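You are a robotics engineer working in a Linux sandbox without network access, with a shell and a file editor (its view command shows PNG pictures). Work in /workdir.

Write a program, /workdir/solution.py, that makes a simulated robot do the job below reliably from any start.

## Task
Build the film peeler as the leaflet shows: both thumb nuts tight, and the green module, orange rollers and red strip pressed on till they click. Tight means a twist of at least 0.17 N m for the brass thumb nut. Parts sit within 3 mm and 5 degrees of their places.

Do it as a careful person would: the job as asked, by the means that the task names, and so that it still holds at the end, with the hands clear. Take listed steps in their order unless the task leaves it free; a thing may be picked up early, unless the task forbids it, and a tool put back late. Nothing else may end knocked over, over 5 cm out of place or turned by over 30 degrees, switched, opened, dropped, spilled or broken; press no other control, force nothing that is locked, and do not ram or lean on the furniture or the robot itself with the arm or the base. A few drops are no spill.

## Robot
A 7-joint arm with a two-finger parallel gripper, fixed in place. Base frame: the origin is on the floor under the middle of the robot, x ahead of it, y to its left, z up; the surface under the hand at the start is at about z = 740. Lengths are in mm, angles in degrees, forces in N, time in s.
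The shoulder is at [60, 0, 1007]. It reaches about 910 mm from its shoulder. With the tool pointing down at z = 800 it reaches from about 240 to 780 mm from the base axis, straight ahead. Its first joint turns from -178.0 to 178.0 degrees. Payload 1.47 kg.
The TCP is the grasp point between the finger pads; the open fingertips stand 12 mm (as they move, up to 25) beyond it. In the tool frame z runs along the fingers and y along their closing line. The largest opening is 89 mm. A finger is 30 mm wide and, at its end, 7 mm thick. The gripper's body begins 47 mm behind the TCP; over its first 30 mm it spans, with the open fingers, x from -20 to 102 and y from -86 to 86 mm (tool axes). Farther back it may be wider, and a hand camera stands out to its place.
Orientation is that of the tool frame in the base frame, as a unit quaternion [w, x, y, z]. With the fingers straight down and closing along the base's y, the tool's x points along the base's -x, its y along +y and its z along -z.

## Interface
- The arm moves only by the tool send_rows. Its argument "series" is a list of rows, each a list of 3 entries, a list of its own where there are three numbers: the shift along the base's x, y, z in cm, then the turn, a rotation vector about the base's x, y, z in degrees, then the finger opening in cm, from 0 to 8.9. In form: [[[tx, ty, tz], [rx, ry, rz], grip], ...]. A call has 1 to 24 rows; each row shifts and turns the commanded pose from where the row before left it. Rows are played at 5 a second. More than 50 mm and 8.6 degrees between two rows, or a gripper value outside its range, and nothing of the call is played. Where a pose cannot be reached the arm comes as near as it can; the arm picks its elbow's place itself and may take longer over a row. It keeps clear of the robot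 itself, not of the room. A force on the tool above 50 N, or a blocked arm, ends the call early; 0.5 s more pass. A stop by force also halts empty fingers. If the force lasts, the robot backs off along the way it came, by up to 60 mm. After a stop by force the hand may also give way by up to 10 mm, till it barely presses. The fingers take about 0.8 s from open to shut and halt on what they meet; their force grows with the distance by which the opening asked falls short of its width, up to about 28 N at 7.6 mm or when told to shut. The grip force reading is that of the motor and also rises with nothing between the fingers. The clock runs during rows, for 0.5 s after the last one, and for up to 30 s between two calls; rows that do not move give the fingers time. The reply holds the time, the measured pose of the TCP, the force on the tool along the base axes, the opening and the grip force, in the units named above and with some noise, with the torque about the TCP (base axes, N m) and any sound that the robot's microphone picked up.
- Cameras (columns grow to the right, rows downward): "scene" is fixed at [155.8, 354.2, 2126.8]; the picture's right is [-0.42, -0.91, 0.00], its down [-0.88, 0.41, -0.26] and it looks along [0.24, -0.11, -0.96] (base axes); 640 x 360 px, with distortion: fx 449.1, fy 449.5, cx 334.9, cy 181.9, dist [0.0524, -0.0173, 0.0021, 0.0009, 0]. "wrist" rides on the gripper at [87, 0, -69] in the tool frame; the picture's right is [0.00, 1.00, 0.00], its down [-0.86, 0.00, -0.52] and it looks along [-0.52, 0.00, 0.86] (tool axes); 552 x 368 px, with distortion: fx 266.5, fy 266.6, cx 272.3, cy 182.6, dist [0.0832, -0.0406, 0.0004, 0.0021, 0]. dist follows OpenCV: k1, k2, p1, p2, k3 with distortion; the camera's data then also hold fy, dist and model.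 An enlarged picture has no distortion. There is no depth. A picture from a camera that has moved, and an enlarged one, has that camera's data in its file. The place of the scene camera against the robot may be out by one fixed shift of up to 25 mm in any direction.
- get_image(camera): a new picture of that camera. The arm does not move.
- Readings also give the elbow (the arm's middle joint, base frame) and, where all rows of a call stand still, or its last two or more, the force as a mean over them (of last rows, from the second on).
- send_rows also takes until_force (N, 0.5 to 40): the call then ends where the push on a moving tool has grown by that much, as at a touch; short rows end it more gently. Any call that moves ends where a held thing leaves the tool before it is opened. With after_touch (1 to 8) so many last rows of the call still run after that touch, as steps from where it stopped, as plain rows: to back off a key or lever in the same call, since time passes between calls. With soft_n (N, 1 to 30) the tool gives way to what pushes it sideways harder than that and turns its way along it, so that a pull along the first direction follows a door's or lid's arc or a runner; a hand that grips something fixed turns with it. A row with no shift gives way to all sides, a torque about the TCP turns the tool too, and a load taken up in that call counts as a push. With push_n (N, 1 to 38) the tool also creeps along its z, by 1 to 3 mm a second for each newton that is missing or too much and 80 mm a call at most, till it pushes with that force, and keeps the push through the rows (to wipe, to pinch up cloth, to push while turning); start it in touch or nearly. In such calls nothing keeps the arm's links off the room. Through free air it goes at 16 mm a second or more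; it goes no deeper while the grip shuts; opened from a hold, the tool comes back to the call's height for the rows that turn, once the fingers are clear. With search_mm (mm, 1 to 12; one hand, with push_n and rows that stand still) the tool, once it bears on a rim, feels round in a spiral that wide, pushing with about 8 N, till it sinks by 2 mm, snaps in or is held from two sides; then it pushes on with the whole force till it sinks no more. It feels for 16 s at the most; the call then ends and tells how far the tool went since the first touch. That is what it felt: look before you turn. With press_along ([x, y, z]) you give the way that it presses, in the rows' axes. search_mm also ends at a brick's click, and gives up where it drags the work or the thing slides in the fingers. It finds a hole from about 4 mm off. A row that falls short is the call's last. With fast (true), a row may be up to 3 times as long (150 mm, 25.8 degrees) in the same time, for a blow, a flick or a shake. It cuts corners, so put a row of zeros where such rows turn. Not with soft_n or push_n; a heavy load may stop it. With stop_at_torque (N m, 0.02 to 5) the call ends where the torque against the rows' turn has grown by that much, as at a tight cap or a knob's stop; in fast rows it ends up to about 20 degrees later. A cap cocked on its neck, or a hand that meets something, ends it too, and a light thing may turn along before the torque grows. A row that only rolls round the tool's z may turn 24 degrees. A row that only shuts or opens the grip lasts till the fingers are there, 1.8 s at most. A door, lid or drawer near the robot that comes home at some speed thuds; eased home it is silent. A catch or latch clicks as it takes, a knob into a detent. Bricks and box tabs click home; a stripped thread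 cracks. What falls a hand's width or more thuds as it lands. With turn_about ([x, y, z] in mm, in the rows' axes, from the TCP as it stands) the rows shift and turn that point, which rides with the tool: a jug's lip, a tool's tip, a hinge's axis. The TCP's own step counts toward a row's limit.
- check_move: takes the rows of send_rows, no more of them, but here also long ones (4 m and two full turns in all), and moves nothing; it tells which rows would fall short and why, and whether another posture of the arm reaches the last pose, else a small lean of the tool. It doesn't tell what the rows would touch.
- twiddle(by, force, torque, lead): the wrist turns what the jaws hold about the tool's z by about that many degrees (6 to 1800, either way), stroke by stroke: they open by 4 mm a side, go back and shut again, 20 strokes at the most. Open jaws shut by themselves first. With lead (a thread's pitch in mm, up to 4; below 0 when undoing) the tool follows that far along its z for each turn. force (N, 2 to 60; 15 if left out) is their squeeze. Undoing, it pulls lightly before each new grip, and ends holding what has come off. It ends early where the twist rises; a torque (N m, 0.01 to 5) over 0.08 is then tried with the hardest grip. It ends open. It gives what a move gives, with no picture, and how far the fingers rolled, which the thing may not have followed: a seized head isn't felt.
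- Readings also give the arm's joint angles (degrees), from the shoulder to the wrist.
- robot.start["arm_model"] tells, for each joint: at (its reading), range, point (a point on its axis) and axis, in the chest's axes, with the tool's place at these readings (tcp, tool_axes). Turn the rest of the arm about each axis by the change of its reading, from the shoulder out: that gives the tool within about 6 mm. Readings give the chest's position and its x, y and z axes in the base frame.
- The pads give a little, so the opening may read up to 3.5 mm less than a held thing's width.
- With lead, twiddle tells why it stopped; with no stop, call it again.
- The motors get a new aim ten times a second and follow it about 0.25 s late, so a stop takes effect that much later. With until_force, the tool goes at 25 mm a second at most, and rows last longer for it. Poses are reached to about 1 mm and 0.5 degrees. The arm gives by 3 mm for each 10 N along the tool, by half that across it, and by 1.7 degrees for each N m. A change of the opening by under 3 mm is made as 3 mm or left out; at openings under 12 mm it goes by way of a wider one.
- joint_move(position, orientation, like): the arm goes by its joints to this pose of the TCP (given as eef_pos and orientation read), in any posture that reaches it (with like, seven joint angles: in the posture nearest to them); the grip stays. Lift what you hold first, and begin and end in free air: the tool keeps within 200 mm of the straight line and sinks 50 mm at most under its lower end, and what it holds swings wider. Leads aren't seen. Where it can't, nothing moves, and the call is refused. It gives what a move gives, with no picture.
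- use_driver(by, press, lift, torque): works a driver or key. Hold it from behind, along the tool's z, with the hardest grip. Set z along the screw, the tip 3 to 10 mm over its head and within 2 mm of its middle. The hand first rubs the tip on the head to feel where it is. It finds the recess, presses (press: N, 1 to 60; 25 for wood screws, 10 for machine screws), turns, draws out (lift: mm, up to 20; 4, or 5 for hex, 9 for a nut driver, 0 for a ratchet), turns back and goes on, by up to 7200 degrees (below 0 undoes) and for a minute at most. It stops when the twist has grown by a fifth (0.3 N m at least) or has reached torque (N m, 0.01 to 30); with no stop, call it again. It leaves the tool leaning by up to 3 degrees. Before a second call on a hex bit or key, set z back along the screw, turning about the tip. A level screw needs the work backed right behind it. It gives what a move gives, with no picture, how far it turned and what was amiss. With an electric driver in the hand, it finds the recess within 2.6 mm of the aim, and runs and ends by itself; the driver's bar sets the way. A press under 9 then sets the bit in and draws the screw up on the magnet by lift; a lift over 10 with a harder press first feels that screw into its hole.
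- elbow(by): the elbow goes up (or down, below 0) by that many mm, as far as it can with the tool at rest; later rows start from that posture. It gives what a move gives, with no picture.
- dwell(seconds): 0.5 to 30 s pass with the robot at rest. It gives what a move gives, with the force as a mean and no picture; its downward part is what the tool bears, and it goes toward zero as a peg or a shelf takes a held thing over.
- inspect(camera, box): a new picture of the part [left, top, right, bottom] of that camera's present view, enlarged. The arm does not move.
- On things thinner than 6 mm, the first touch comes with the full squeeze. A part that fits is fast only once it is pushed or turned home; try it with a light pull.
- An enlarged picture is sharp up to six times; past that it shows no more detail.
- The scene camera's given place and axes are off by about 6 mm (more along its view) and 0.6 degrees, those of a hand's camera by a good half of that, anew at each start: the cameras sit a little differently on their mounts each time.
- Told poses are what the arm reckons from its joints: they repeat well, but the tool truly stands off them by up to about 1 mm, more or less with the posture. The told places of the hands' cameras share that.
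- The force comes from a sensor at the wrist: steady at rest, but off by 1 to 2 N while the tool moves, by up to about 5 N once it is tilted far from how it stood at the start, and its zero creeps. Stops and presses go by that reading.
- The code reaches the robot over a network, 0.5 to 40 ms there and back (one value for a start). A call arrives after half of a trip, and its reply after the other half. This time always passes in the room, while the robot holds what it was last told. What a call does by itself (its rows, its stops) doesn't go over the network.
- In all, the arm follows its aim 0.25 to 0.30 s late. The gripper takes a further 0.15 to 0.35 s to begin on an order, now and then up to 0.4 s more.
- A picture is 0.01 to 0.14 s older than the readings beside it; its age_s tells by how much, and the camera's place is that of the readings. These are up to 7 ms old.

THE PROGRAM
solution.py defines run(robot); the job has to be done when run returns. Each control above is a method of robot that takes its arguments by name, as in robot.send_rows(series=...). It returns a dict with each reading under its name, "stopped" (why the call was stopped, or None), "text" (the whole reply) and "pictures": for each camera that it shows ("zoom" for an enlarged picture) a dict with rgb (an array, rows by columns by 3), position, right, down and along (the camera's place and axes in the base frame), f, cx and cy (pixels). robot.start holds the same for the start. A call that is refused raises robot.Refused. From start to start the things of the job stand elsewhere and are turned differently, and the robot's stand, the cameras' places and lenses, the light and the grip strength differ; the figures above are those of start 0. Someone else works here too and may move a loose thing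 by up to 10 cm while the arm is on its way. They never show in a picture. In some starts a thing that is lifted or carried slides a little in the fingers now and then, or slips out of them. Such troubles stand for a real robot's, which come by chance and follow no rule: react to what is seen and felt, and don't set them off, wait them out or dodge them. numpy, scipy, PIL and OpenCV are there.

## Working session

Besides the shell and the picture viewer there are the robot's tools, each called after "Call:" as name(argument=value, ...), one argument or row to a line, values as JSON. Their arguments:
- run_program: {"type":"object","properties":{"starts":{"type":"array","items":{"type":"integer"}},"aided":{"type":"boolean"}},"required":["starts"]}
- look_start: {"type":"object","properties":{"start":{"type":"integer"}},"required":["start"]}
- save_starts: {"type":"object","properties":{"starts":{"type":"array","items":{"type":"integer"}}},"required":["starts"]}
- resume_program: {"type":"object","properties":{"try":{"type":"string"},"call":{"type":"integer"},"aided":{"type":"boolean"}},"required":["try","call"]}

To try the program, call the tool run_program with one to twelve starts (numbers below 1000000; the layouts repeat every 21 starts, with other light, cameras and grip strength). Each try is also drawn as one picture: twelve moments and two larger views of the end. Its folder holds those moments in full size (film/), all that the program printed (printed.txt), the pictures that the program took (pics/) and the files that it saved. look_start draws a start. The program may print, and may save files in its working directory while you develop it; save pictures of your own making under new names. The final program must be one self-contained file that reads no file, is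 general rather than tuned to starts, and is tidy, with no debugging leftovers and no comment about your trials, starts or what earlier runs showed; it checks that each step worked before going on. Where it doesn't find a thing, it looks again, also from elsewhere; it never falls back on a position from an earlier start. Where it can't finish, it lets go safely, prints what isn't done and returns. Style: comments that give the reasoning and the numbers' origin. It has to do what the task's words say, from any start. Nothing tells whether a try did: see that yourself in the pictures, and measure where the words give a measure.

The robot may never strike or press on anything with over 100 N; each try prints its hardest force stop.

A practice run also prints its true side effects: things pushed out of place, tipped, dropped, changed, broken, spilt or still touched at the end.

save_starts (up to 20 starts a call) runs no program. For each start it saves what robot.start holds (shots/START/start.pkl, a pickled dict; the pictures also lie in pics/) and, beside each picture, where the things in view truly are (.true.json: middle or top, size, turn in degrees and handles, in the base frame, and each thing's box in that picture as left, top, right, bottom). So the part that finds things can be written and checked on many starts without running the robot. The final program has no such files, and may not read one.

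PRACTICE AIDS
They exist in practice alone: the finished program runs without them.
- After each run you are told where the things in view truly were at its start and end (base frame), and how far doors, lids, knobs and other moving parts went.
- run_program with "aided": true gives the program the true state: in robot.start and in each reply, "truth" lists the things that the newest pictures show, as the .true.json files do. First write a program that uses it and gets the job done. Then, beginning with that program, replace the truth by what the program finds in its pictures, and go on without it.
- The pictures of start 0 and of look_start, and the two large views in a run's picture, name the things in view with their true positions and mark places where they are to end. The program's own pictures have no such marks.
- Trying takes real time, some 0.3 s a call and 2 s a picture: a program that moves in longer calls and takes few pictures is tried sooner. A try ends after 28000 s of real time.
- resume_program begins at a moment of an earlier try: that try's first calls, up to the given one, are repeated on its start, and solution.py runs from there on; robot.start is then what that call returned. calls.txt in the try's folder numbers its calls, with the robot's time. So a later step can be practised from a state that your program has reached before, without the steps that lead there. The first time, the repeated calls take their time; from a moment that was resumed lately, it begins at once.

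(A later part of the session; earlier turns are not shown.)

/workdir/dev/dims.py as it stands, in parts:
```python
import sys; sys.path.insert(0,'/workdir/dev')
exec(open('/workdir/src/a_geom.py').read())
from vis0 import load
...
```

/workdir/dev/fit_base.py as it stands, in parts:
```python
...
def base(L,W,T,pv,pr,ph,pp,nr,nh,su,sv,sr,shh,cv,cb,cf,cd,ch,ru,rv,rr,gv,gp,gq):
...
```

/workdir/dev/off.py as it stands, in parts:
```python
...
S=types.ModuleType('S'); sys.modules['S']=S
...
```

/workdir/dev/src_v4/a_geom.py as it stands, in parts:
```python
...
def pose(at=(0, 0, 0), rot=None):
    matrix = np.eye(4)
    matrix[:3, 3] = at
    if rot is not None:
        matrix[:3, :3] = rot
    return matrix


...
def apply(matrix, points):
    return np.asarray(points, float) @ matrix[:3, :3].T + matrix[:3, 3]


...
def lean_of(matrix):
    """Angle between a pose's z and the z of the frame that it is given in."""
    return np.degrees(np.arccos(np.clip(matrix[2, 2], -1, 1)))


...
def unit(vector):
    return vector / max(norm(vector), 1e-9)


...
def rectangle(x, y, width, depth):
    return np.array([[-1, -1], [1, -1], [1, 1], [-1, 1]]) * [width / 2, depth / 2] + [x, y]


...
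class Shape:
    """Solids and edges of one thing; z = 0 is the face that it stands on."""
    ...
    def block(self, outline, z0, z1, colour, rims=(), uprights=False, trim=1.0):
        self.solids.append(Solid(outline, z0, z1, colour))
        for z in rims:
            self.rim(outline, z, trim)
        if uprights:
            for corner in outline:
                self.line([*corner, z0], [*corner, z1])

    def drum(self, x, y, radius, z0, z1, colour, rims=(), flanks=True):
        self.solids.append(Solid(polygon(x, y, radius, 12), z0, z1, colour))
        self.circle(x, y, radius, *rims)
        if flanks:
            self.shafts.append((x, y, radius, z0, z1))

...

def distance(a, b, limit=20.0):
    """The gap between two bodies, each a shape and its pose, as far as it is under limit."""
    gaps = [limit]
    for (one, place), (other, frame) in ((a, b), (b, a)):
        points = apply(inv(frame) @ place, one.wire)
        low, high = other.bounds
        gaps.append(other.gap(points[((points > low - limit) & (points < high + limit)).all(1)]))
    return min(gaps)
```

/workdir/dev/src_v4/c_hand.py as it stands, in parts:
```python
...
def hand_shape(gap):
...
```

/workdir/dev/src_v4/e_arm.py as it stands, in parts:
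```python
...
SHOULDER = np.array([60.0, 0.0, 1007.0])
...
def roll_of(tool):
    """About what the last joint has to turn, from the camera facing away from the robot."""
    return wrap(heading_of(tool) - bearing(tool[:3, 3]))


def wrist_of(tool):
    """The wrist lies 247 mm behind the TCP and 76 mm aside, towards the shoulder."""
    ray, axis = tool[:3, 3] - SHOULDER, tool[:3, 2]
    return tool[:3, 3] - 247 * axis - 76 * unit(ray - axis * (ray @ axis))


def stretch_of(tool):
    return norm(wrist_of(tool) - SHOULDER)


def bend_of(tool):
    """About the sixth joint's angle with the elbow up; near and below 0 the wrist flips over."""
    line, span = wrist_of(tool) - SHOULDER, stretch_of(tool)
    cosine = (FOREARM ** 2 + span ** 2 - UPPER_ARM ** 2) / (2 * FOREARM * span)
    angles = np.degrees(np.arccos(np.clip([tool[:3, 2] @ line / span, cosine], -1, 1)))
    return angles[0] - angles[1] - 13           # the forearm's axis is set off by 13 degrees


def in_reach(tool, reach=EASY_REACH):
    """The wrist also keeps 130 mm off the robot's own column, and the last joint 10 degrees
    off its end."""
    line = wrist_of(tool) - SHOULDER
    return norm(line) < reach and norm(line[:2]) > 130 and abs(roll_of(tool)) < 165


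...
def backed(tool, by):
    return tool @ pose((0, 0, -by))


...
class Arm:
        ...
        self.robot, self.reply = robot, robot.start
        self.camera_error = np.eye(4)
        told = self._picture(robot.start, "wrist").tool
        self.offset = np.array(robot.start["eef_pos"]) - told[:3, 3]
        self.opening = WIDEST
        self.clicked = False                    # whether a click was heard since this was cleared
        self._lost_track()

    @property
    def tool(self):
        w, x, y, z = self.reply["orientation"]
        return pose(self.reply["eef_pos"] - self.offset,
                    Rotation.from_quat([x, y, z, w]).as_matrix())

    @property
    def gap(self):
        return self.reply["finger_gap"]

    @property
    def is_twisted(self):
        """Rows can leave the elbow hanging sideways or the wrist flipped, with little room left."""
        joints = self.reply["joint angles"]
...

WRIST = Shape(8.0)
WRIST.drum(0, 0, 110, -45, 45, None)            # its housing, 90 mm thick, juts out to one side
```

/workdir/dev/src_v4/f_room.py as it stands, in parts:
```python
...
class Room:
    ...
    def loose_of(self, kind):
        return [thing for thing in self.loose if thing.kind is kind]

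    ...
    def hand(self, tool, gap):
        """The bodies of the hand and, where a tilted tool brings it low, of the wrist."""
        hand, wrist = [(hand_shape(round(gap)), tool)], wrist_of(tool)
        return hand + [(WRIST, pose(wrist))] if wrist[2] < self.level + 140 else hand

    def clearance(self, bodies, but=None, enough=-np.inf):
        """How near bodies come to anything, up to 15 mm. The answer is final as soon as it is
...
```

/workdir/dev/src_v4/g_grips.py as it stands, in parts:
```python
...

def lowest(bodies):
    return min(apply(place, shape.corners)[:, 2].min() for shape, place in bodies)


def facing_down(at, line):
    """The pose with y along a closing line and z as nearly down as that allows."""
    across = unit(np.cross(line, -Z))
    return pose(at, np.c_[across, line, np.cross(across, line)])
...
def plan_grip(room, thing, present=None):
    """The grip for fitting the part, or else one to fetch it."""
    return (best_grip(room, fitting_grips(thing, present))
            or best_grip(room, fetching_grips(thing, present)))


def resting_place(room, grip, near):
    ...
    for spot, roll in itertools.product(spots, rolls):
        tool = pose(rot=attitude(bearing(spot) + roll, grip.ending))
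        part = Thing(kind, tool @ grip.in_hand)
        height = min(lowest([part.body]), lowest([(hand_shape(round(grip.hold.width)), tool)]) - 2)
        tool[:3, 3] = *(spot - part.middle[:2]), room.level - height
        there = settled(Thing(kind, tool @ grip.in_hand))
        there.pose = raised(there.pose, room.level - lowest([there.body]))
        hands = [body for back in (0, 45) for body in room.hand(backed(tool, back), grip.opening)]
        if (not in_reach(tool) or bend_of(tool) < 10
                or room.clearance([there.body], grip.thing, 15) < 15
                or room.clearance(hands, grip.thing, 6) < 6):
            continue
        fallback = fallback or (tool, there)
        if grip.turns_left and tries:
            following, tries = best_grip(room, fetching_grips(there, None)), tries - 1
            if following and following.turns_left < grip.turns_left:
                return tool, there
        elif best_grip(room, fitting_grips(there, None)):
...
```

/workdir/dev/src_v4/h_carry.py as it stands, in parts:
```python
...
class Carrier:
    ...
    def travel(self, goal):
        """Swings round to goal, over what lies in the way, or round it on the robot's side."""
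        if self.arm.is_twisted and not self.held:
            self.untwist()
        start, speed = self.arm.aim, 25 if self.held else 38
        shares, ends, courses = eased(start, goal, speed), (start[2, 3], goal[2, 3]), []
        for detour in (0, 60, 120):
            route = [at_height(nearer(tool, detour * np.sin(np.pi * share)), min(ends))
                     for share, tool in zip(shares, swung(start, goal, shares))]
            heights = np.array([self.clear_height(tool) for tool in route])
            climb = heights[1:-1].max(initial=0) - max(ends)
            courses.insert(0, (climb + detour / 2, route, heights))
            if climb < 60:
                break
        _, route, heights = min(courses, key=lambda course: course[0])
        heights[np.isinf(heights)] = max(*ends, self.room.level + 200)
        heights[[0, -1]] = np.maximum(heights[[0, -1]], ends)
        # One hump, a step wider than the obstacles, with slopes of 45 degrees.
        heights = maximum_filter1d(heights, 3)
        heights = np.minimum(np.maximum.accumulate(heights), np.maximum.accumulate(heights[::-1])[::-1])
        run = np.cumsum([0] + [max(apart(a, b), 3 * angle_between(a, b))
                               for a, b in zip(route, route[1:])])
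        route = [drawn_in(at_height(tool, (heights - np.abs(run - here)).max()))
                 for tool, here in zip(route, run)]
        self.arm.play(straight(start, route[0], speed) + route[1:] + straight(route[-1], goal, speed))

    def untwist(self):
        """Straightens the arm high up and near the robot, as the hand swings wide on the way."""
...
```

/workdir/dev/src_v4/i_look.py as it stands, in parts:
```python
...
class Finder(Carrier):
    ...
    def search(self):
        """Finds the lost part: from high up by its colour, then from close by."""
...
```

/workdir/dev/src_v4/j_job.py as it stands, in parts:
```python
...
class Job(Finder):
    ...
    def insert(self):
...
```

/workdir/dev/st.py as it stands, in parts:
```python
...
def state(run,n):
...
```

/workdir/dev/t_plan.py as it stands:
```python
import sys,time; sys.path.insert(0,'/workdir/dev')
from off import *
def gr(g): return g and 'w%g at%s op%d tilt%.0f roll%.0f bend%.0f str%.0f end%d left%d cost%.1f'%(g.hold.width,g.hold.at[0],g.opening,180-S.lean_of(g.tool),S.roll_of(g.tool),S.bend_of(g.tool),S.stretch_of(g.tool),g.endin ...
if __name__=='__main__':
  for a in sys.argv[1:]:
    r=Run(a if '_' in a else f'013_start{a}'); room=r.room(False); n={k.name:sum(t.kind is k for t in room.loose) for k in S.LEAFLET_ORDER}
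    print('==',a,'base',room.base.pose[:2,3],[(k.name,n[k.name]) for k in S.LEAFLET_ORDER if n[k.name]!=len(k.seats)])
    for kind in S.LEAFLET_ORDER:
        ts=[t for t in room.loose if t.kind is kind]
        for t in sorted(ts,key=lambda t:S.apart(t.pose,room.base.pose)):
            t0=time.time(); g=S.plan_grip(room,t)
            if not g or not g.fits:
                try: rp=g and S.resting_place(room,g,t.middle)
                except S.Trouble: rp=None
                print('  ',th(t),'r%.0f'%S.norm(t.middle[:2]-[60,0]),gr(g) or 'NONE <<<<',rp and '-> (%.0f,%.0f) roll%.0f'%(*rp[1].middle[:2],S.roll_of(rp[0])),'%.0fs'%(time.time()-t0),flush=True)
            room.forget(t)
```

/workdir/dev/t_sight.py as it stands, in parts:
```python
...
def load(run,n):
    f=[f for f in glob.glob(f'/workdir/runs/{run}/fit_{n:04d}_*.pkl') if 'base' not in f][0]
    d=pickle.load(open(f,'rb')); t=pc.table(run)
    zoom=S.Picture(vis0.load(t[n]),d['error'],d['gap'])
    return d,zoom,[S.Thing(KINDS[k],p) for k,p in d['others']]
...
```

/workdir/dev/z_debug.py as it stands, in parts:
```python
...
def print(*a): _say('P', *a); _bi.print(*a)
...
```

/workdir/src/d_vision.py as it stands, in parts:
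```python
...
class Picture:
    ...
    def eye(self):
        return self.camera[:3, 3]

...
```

```bash
cd /workdir; cat > dev/fk.py <<'E'
import pickle,numpy as np
from scipy.spatial.transform import Rotation as R
d=pickle.load(open('/workdir/shots/6/start.pkl','rb')); m=d['arm_model']
def fk(j):
    T=np.eye(4); out=[]
    for a,a0,p,ax in zip(j,m['at'],m['point'],m['axis']):
        p=np.array(p,float); ax=np.array(ax); out.append((T[:3,:3]@p+T[:3,3]+[0,0,1007],T[:3,:3]@ax))
        M=np.eye(4); M[:3,:3]=R.from_rotvec(np.radians(a-a0)*ax).as_matrix(); M[:3,3]=p-M[:3,:3]@p; T=T@M
    return out,T[:3,:3]@m['tcp']+T[:3,3]+[0,0,1007],T[:3,:3]@np.array(m['tool_axes']).T
E
cat > /tmp/t4.py <<'E'
import sys; sys.path.insert(0,'/workdir/dev')
from st import *; from fk import fk
for j in ([-3,89,72,78,-40,19,-51],[8,94,74,63,-38,21,-56],[28,84,48,40,-21,38,-50]):
    o,tcp,rot=fk(j); print(j,'tcp',tcp,'elbow',o[3][0],'wrist',o[5][0],'j6 axis',o[5][1],'model',S.wrist_of(S.pose(tcp,rot)))
room,pic,lost=state('015_start27',152); bar=room.loose_of(S.BAR)[0]; g=S.plan_grip(room,bar); print(g.tool[:3,3],S.wrist_of(g.tool),g.clearance(room),room.base.pose[:3,3])
for b in (0,20,50,100):
    t=S.backed(g.tool,b); h=room.hand(t,24); print(b,S.wrist_of(t),[room.clearance([x],bar) for x in h])
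E
python3 /tmp/t4.py; ls runs/015_start27/film
```

```text
[-3, 89, 72, 78, -40, 19, -51] tcp [581.1 566.4 817. ] elbow [355.4  34.6 995.8] wrist [519.8 329.6 899.8] j6 axis [-0.6  0.4  0.7] model [505.4 344.6 925.8]
[8, 94, 74, 63, -38, 21, -56] tcp [589.  613.3 799.6] elbow [341.4  90.6 972. ] wrist [521.9 378.  882.1] j6 axis [-0.6  0.4  0.7] model [510.7 390.6 904.7]
[28, 84, 48, 40, -21, 38, -50] tcp [593.2 623.9 770.3] elbow [ 302.2  173.  1002.6] wrist [530.1 429.5 928.2] j6 axis [-0.6  0.6  0.5] model [524.3 435.6 933.4]
[589. 648. 767.] [510.2 427.  875.3] 15.0 [546.6 269.8 755.7]
0 [510.2 427.  875.3] [15.0, 15.0]
20 [509.9 409.7 885.3] [15.0]
50 [509.3 383.7 900.3] [15.0]
100 [508.4 340.4 925.3] [15.0]
00_0s.png
01_26s.png
02_55s.png
03_89s.png
04_116s.png
05_157s.png
06_205s.png
07_274s.png
08_340s.png
09_605s.png
10_800s.png
11_963s.png
```

View /workdir/runs/015_start27/film.png

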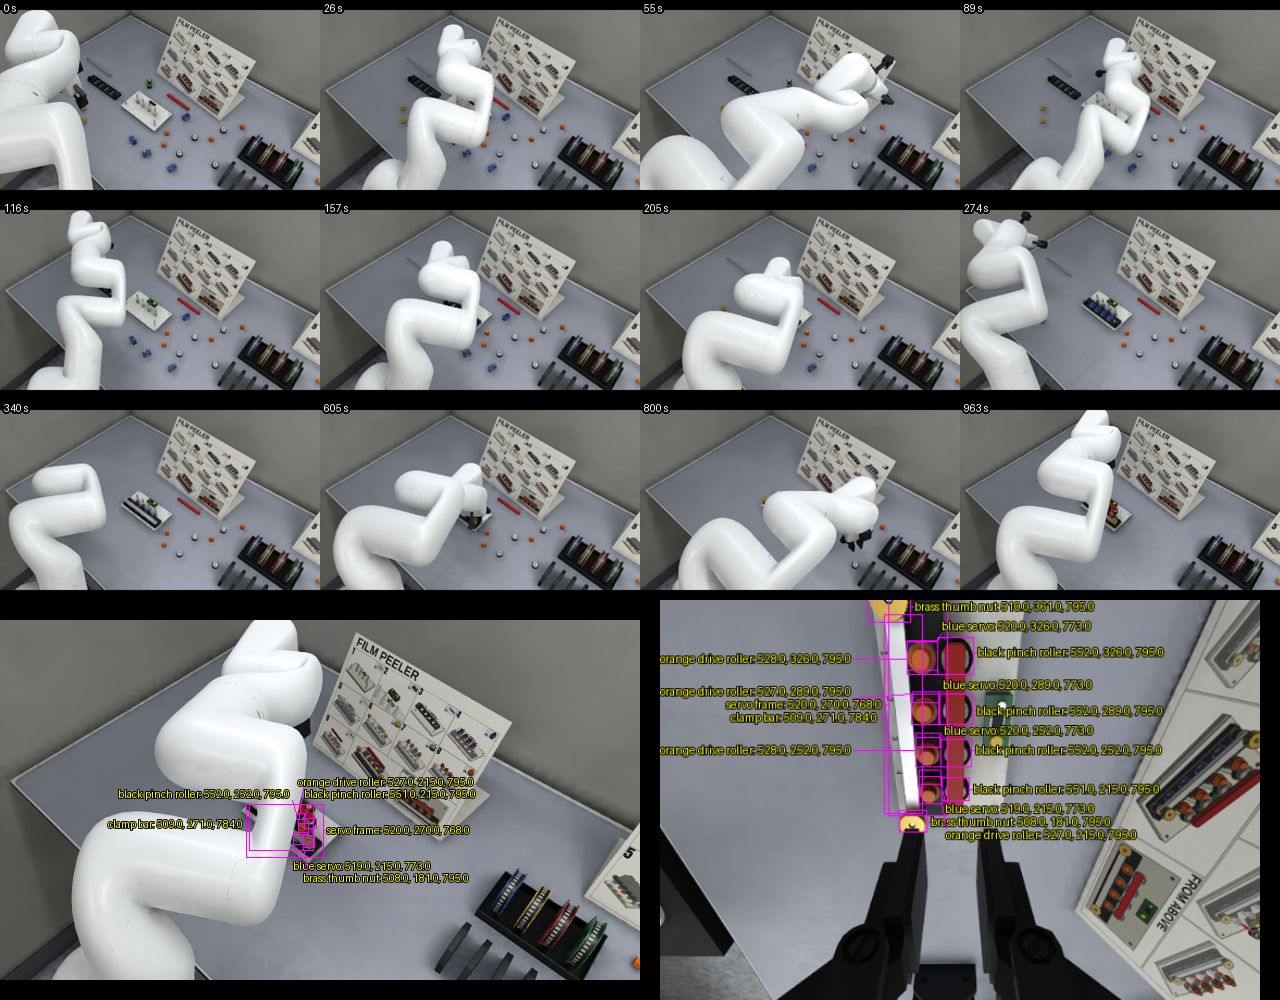

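```bash
cd /workdir; python3 - <<'E'
def sub(f,a,b,n=1):
    s=open('src/'+f).read(); assert s.count(a)==n,(f,a,s.count(a)); open('src/'+f,'w').write(s.replace(a,b))
sub('e_arm.py','''

WRIST = Shape(8.0)
WRIST.drum(0, 0, 110, -45, 45, None)            # its housing, 90 mm thick, juts out to one side
''','')
sub('e_arm.py','''def stretch_of(tool):''','''def forearm_shape():
    """The wrist's housing is 90 mm thick and juts out by 110 mm to the right, where the forearm
    joins it. Both are drawn 10 to 20 mm larger, since the arm picks its elbow's place itself."""
    shape = Shape(8.0)
    shape.drum(0, 0, 55, -130, 55, None)
    shape.block(rectangle(100, 0, 200, 90), -130, 55, None)
    return shape


FOREARM_SHAPE = forearm_shape()


def forearm_of(tool):
    """Its pose: at the wrist, with x towards the shoulder and z along the sixth joint's axis."""
    wrist = wrist_of(tool)
    back = unit(SHOULDER - wrist)
    left = unit(np.cross(tool[:3, 3] - SHOULDER, tool[:3, 2]))
    return pose(wrist, np.c_[back, np.cross(left, back), left])


def stretch_of(tool):''')
sub('f_room.py','''        """The bodies of the hand and, where a tilted tool brings it low, of the wrist."""
        hand, wrist = [(hand_shape(round(gap)), tool)], wrist_of(tool)
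        return hand + [(WRIST, pose(wrist))] if wrist[2] < self.level + 140 else hand
''','''        """The bodies of the hand and, where a tilted tool brings it low, of the forearm."""
        hand, forearm = (hand_shape(round(gap)), tool), (FOREARM_SHAPE, forearm_of(tool))
        return [hand, forearm] if lowest([forearm]) < self.level + 130 else [hand]
''')
sub('g_grips.py','''def lowest(bodies):
    return min(apply(place, shape.corners)[:, 2].min() for shape, place in bodies)


''','')
sub('a_geom.py','''def distance(a, b, limit=20.0):
    """The gap between two bodies, each a shape and its pose, as far as it is under limit."""''','''def lowest(bodies):
    """A body is a shape and its pose."""
    return min(apply(place, shape.corners)[:, 2].min() for shape, place in bodies)


def distance(a, b, limit=20.0):
    """The gap between two bodies, as far as it is under limit."""''')
sub('g_grips.py','''        if (not in_reach(tool) or bend_of(tool) < 10
''','''        if (not in_reach(tool) or bend_of(tool) < 10 or lowest(hands) < room.level + 1
''')
sub('e_arm.py','''    @property
    def is_twisted(self):
        """Rows can leave the elbow hanging sideways or the wrist flipped, with little room left."""
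        joints = self.reply["joint angles"]
        return abs(joints[2]) > 55 or abs(joints[4]) > 100 or joints[5] < -25
''','''    def is_twisted(self, sideways):
        """Rows can leave the wrist flipped, or the elbow hanging sideways by more than that."""
        joints = self.reply["joint angles"]
        return abs(joints[2]) > sideways or abs(joints[4]) > 100 or joints[5] < -25
''')
sub('h_carry.py','''        if self.arm.is_twisted and not self.held:
            self.untwist()
''','''        # Where the forearm comes low, it has to lie as forearm_of has it.
        sideways = 20 if wrist_of(goal)[2] < self.room.level + 230 else 55
        if self.arm.is_twisted(sideways) and not self.held:
            self.untwist()
''')
E
cat > /tmp/t5.py <<'E'
import sys; sys.path.insert(0,'/workdir/dev')
from off import *; from fk import fk
# true vs modelled lowest point of the forearm, over all logged states with a low wrist
T=S.Shape(); T.drum(0,0,45,-110,45,None)
rows=[]
for f in sorted(glob.glob('/workdir/runs/01[3-5]*/log.txt')):
    for l in open(f):
        m=re.search(r' j \[(.*?)\]',l)
        if not m or not m.group(1): continue
        j=[float(v) for v in m.group(1).split(',')]; o,tcp,rot=fk(j); w,ax=o[5]
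        if w[2]>960: continue
        x=S.unit(np.cross(ax,[0.1,0.2,1])); true=S.lowest([(T,S.pose(w,np.c_[x,np.cross(ax,x),ax]))])
        tool=S.pose(tcp,rot); mod=S.lowest([(S.FOREARM_SHAPE,S.forearm_of(tool))])
        rows.append((true-740,mod-740,f.split('/')[-2],l.split()[0],round(180-S.lean_of(tool)),round(S.roll_of(tool)),j))
rows.sort(); print(len(rows))
for r in rows[:12]: print('%.0f %.0f'%r[:2],*r[2:])
print('worst underestimates'); 
for r in sorted(rows,key=lambda r:r[0]-r[1])[:14]: print('%.0f %.0f'%r[:2],*r[2:])
E
python3 /tmp/t5.py
```

```text
228
15 -4 014_start6 #213 60 38 [23.0, 91.0, 60.0, 47.0, -5.0, 22.0, -74.0]
15 -4 014_start6 #214 60 38 [23.0, 91.0, 60.0, 47.0, -5.0, 22.0, -74.0]
31 12 014_start6 #212 60 40 [14.0, 86.0, 60.0, 61.0, -6.0, 18.0, -74.0]
32 25 015_start27 #156 61 40 [8.0, 94.0, 74.0, 63.0, -38.0, 21.0, -56.0]
34 30 013_start9 #81 58 39 [-27.0, 71.0, 56.0, 122.0, -57.0, -8.0, -30.0]
34 30 013_start9 #82 58 39 [-26.0, 71.0, 56.0, 122.0, -57.0, -8.0, -30.0]
35 19 014_start6 #216 59 72 [-4.0, 84.0, 65.0, 81.0, -10.0, 45.0, -94.0]
35 19 014_start6 #217 59 72 [-4.0, 84.0, 65.0, 81.0, -10.0, 45.0, -94.0]
35 52 013_start11 #129 57 -5 [10.0, 52.0, 33.0, 120.0, 23.0, -50.0, -34.0]
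35 52 013_start11 #130 57 -5 [10.0, 52.0, 33.0, 120.0, 23.0, -50.0, -34.0]
47 30 014_start6 #215 60 71 [-4.0, 83.0, 66.0, 82.0, -9.0, 45.0, -93.0]
52 77 014_start4 #530 60 0 [-20.0, 60.0, 23.0, 88.0, 22.0, -29.0, -37.0]
worst underestimates
52 77 014_start4 #530 60 0 [-20.0, 60.0, 23.0, 88.0, 22.0, -29.0, -37.0]
96 121 013_start10 #63 50 -1 [140.0, -39.0, -119.0, 165.0, 22.0, -63.0, -36.0]
60 84 014_start4 #573 60 0 [-19.0, 59.0, 21.0, 88.0, 20.0, -28.0, -34.0]
103 127 013_start10 #64 49 -1 [140.0, -37.0, -117.0, 166.0, 24.0, -61.0, -36.0]
35 52 013_start11 #129 57 -5 [10.0, 52.0, 33.0, 120.0, 23.0, -50.0, -34.0]
35 52 013_start11 #130 57 -5 [10.0, 52.0, 33.0, 120.0, 23.0, -50.0, -34.0]
74 85 014_start4 #487 60 0 [-13.0, 57.0, 10.0, 90.0, 10.0, -27.0, -16.0]
94 99 013_start9 #79 59 62 [-61.0, 88.0, 80.0, 115.0, -44.0, 35.0, -59.0]
79 82 014_start4 #509 60 0 [-12.0, 57.0, 6.0, 90.0, 7.0, -27.0, -10.0]
79 82 014_start4 #552 60 0 [-12.0, 57.0, 6.0, 90.0, 7.0, -27.0, -10.0]
56 55 015_start38 #217 49 71 [-17.0, 93.0, 78.0, 81.0, -44.0, 51.0, -70.0]
56 55 015_start38 #218 49 71 [-17.0, 93.0, 78.0, 81.0, -44.0, 51.0, -70.0]
56 55 015_start38 #219 49 71 [-17.0, 93.0, 78.0, 81.0, -44.0, 51.0, -70.0]
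90 89 015_start38 #220 50 73 [-21.0, 90.0, 80.0, 83.0, -42.0, 54.0, -71.0]
```

```bash
cd /workdir && ls && ls src dev && wc -l src/* && cat dev/mk.sh dev/tp.sh
```

```text
__pycache__
dev
pics
runs
shots
solution.py
src
start0
dev:
E0.npy
cls.py
col.py
dims.py
dims2.py
fit_base.py
fit_base2.py
fit_base3.py
fit_parts.py
fit_parts2.py
fitall.py
fk.py
g_job_old.py
ins.py
lg.sh
lib0.py
lib1.py
mk.sh
mock.py
off.py
pc.py
sheet.py
src_v1
src_v2
src_v3
src_v4
st.py
stats.py
stats2.py
t_detect.py
t_free.py
t_locate.py
t_mask.py
t_plan.py
t_sight.py
t_stray.py
tl.sh
tp.sh
vis0.py
y_gym1.py
z_debug.py

src:
a_geom.py
b_parts.py
c_hand.py
d_vision.py
e_arm.py
f_room.py
g_grips.py
h_carry.py
i_look.py
j_job.py
   256 src/a_geom.py
   228 src/b_parts.py
    51 src/c_hand.py
   429 src/d_vision.py
   267 src/e_arm.py
   167 src/f_room.py
   184 src/g_grips.py
   149 src/h_carry.py
   151 src/i_look.py
   252 src/j_job.py
  2134 total
cd /workdir; cat src/*.py > solution.py; [ "$1" = dev ] && cat dev/z_debug.py $2 $3 >> solution.py; python3 -m py_compile solution.py && echo built
cd /workdir; export OMP_NUM_THREADS=1; python3 dev/t_plan.py $1 > /tmp/a.txt 2>&1 & python3 dev/t_plan.py $2 > /tmp/b.txt 2>&1; wait; cat /tmp/a.txt /tmp/b.txt
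```

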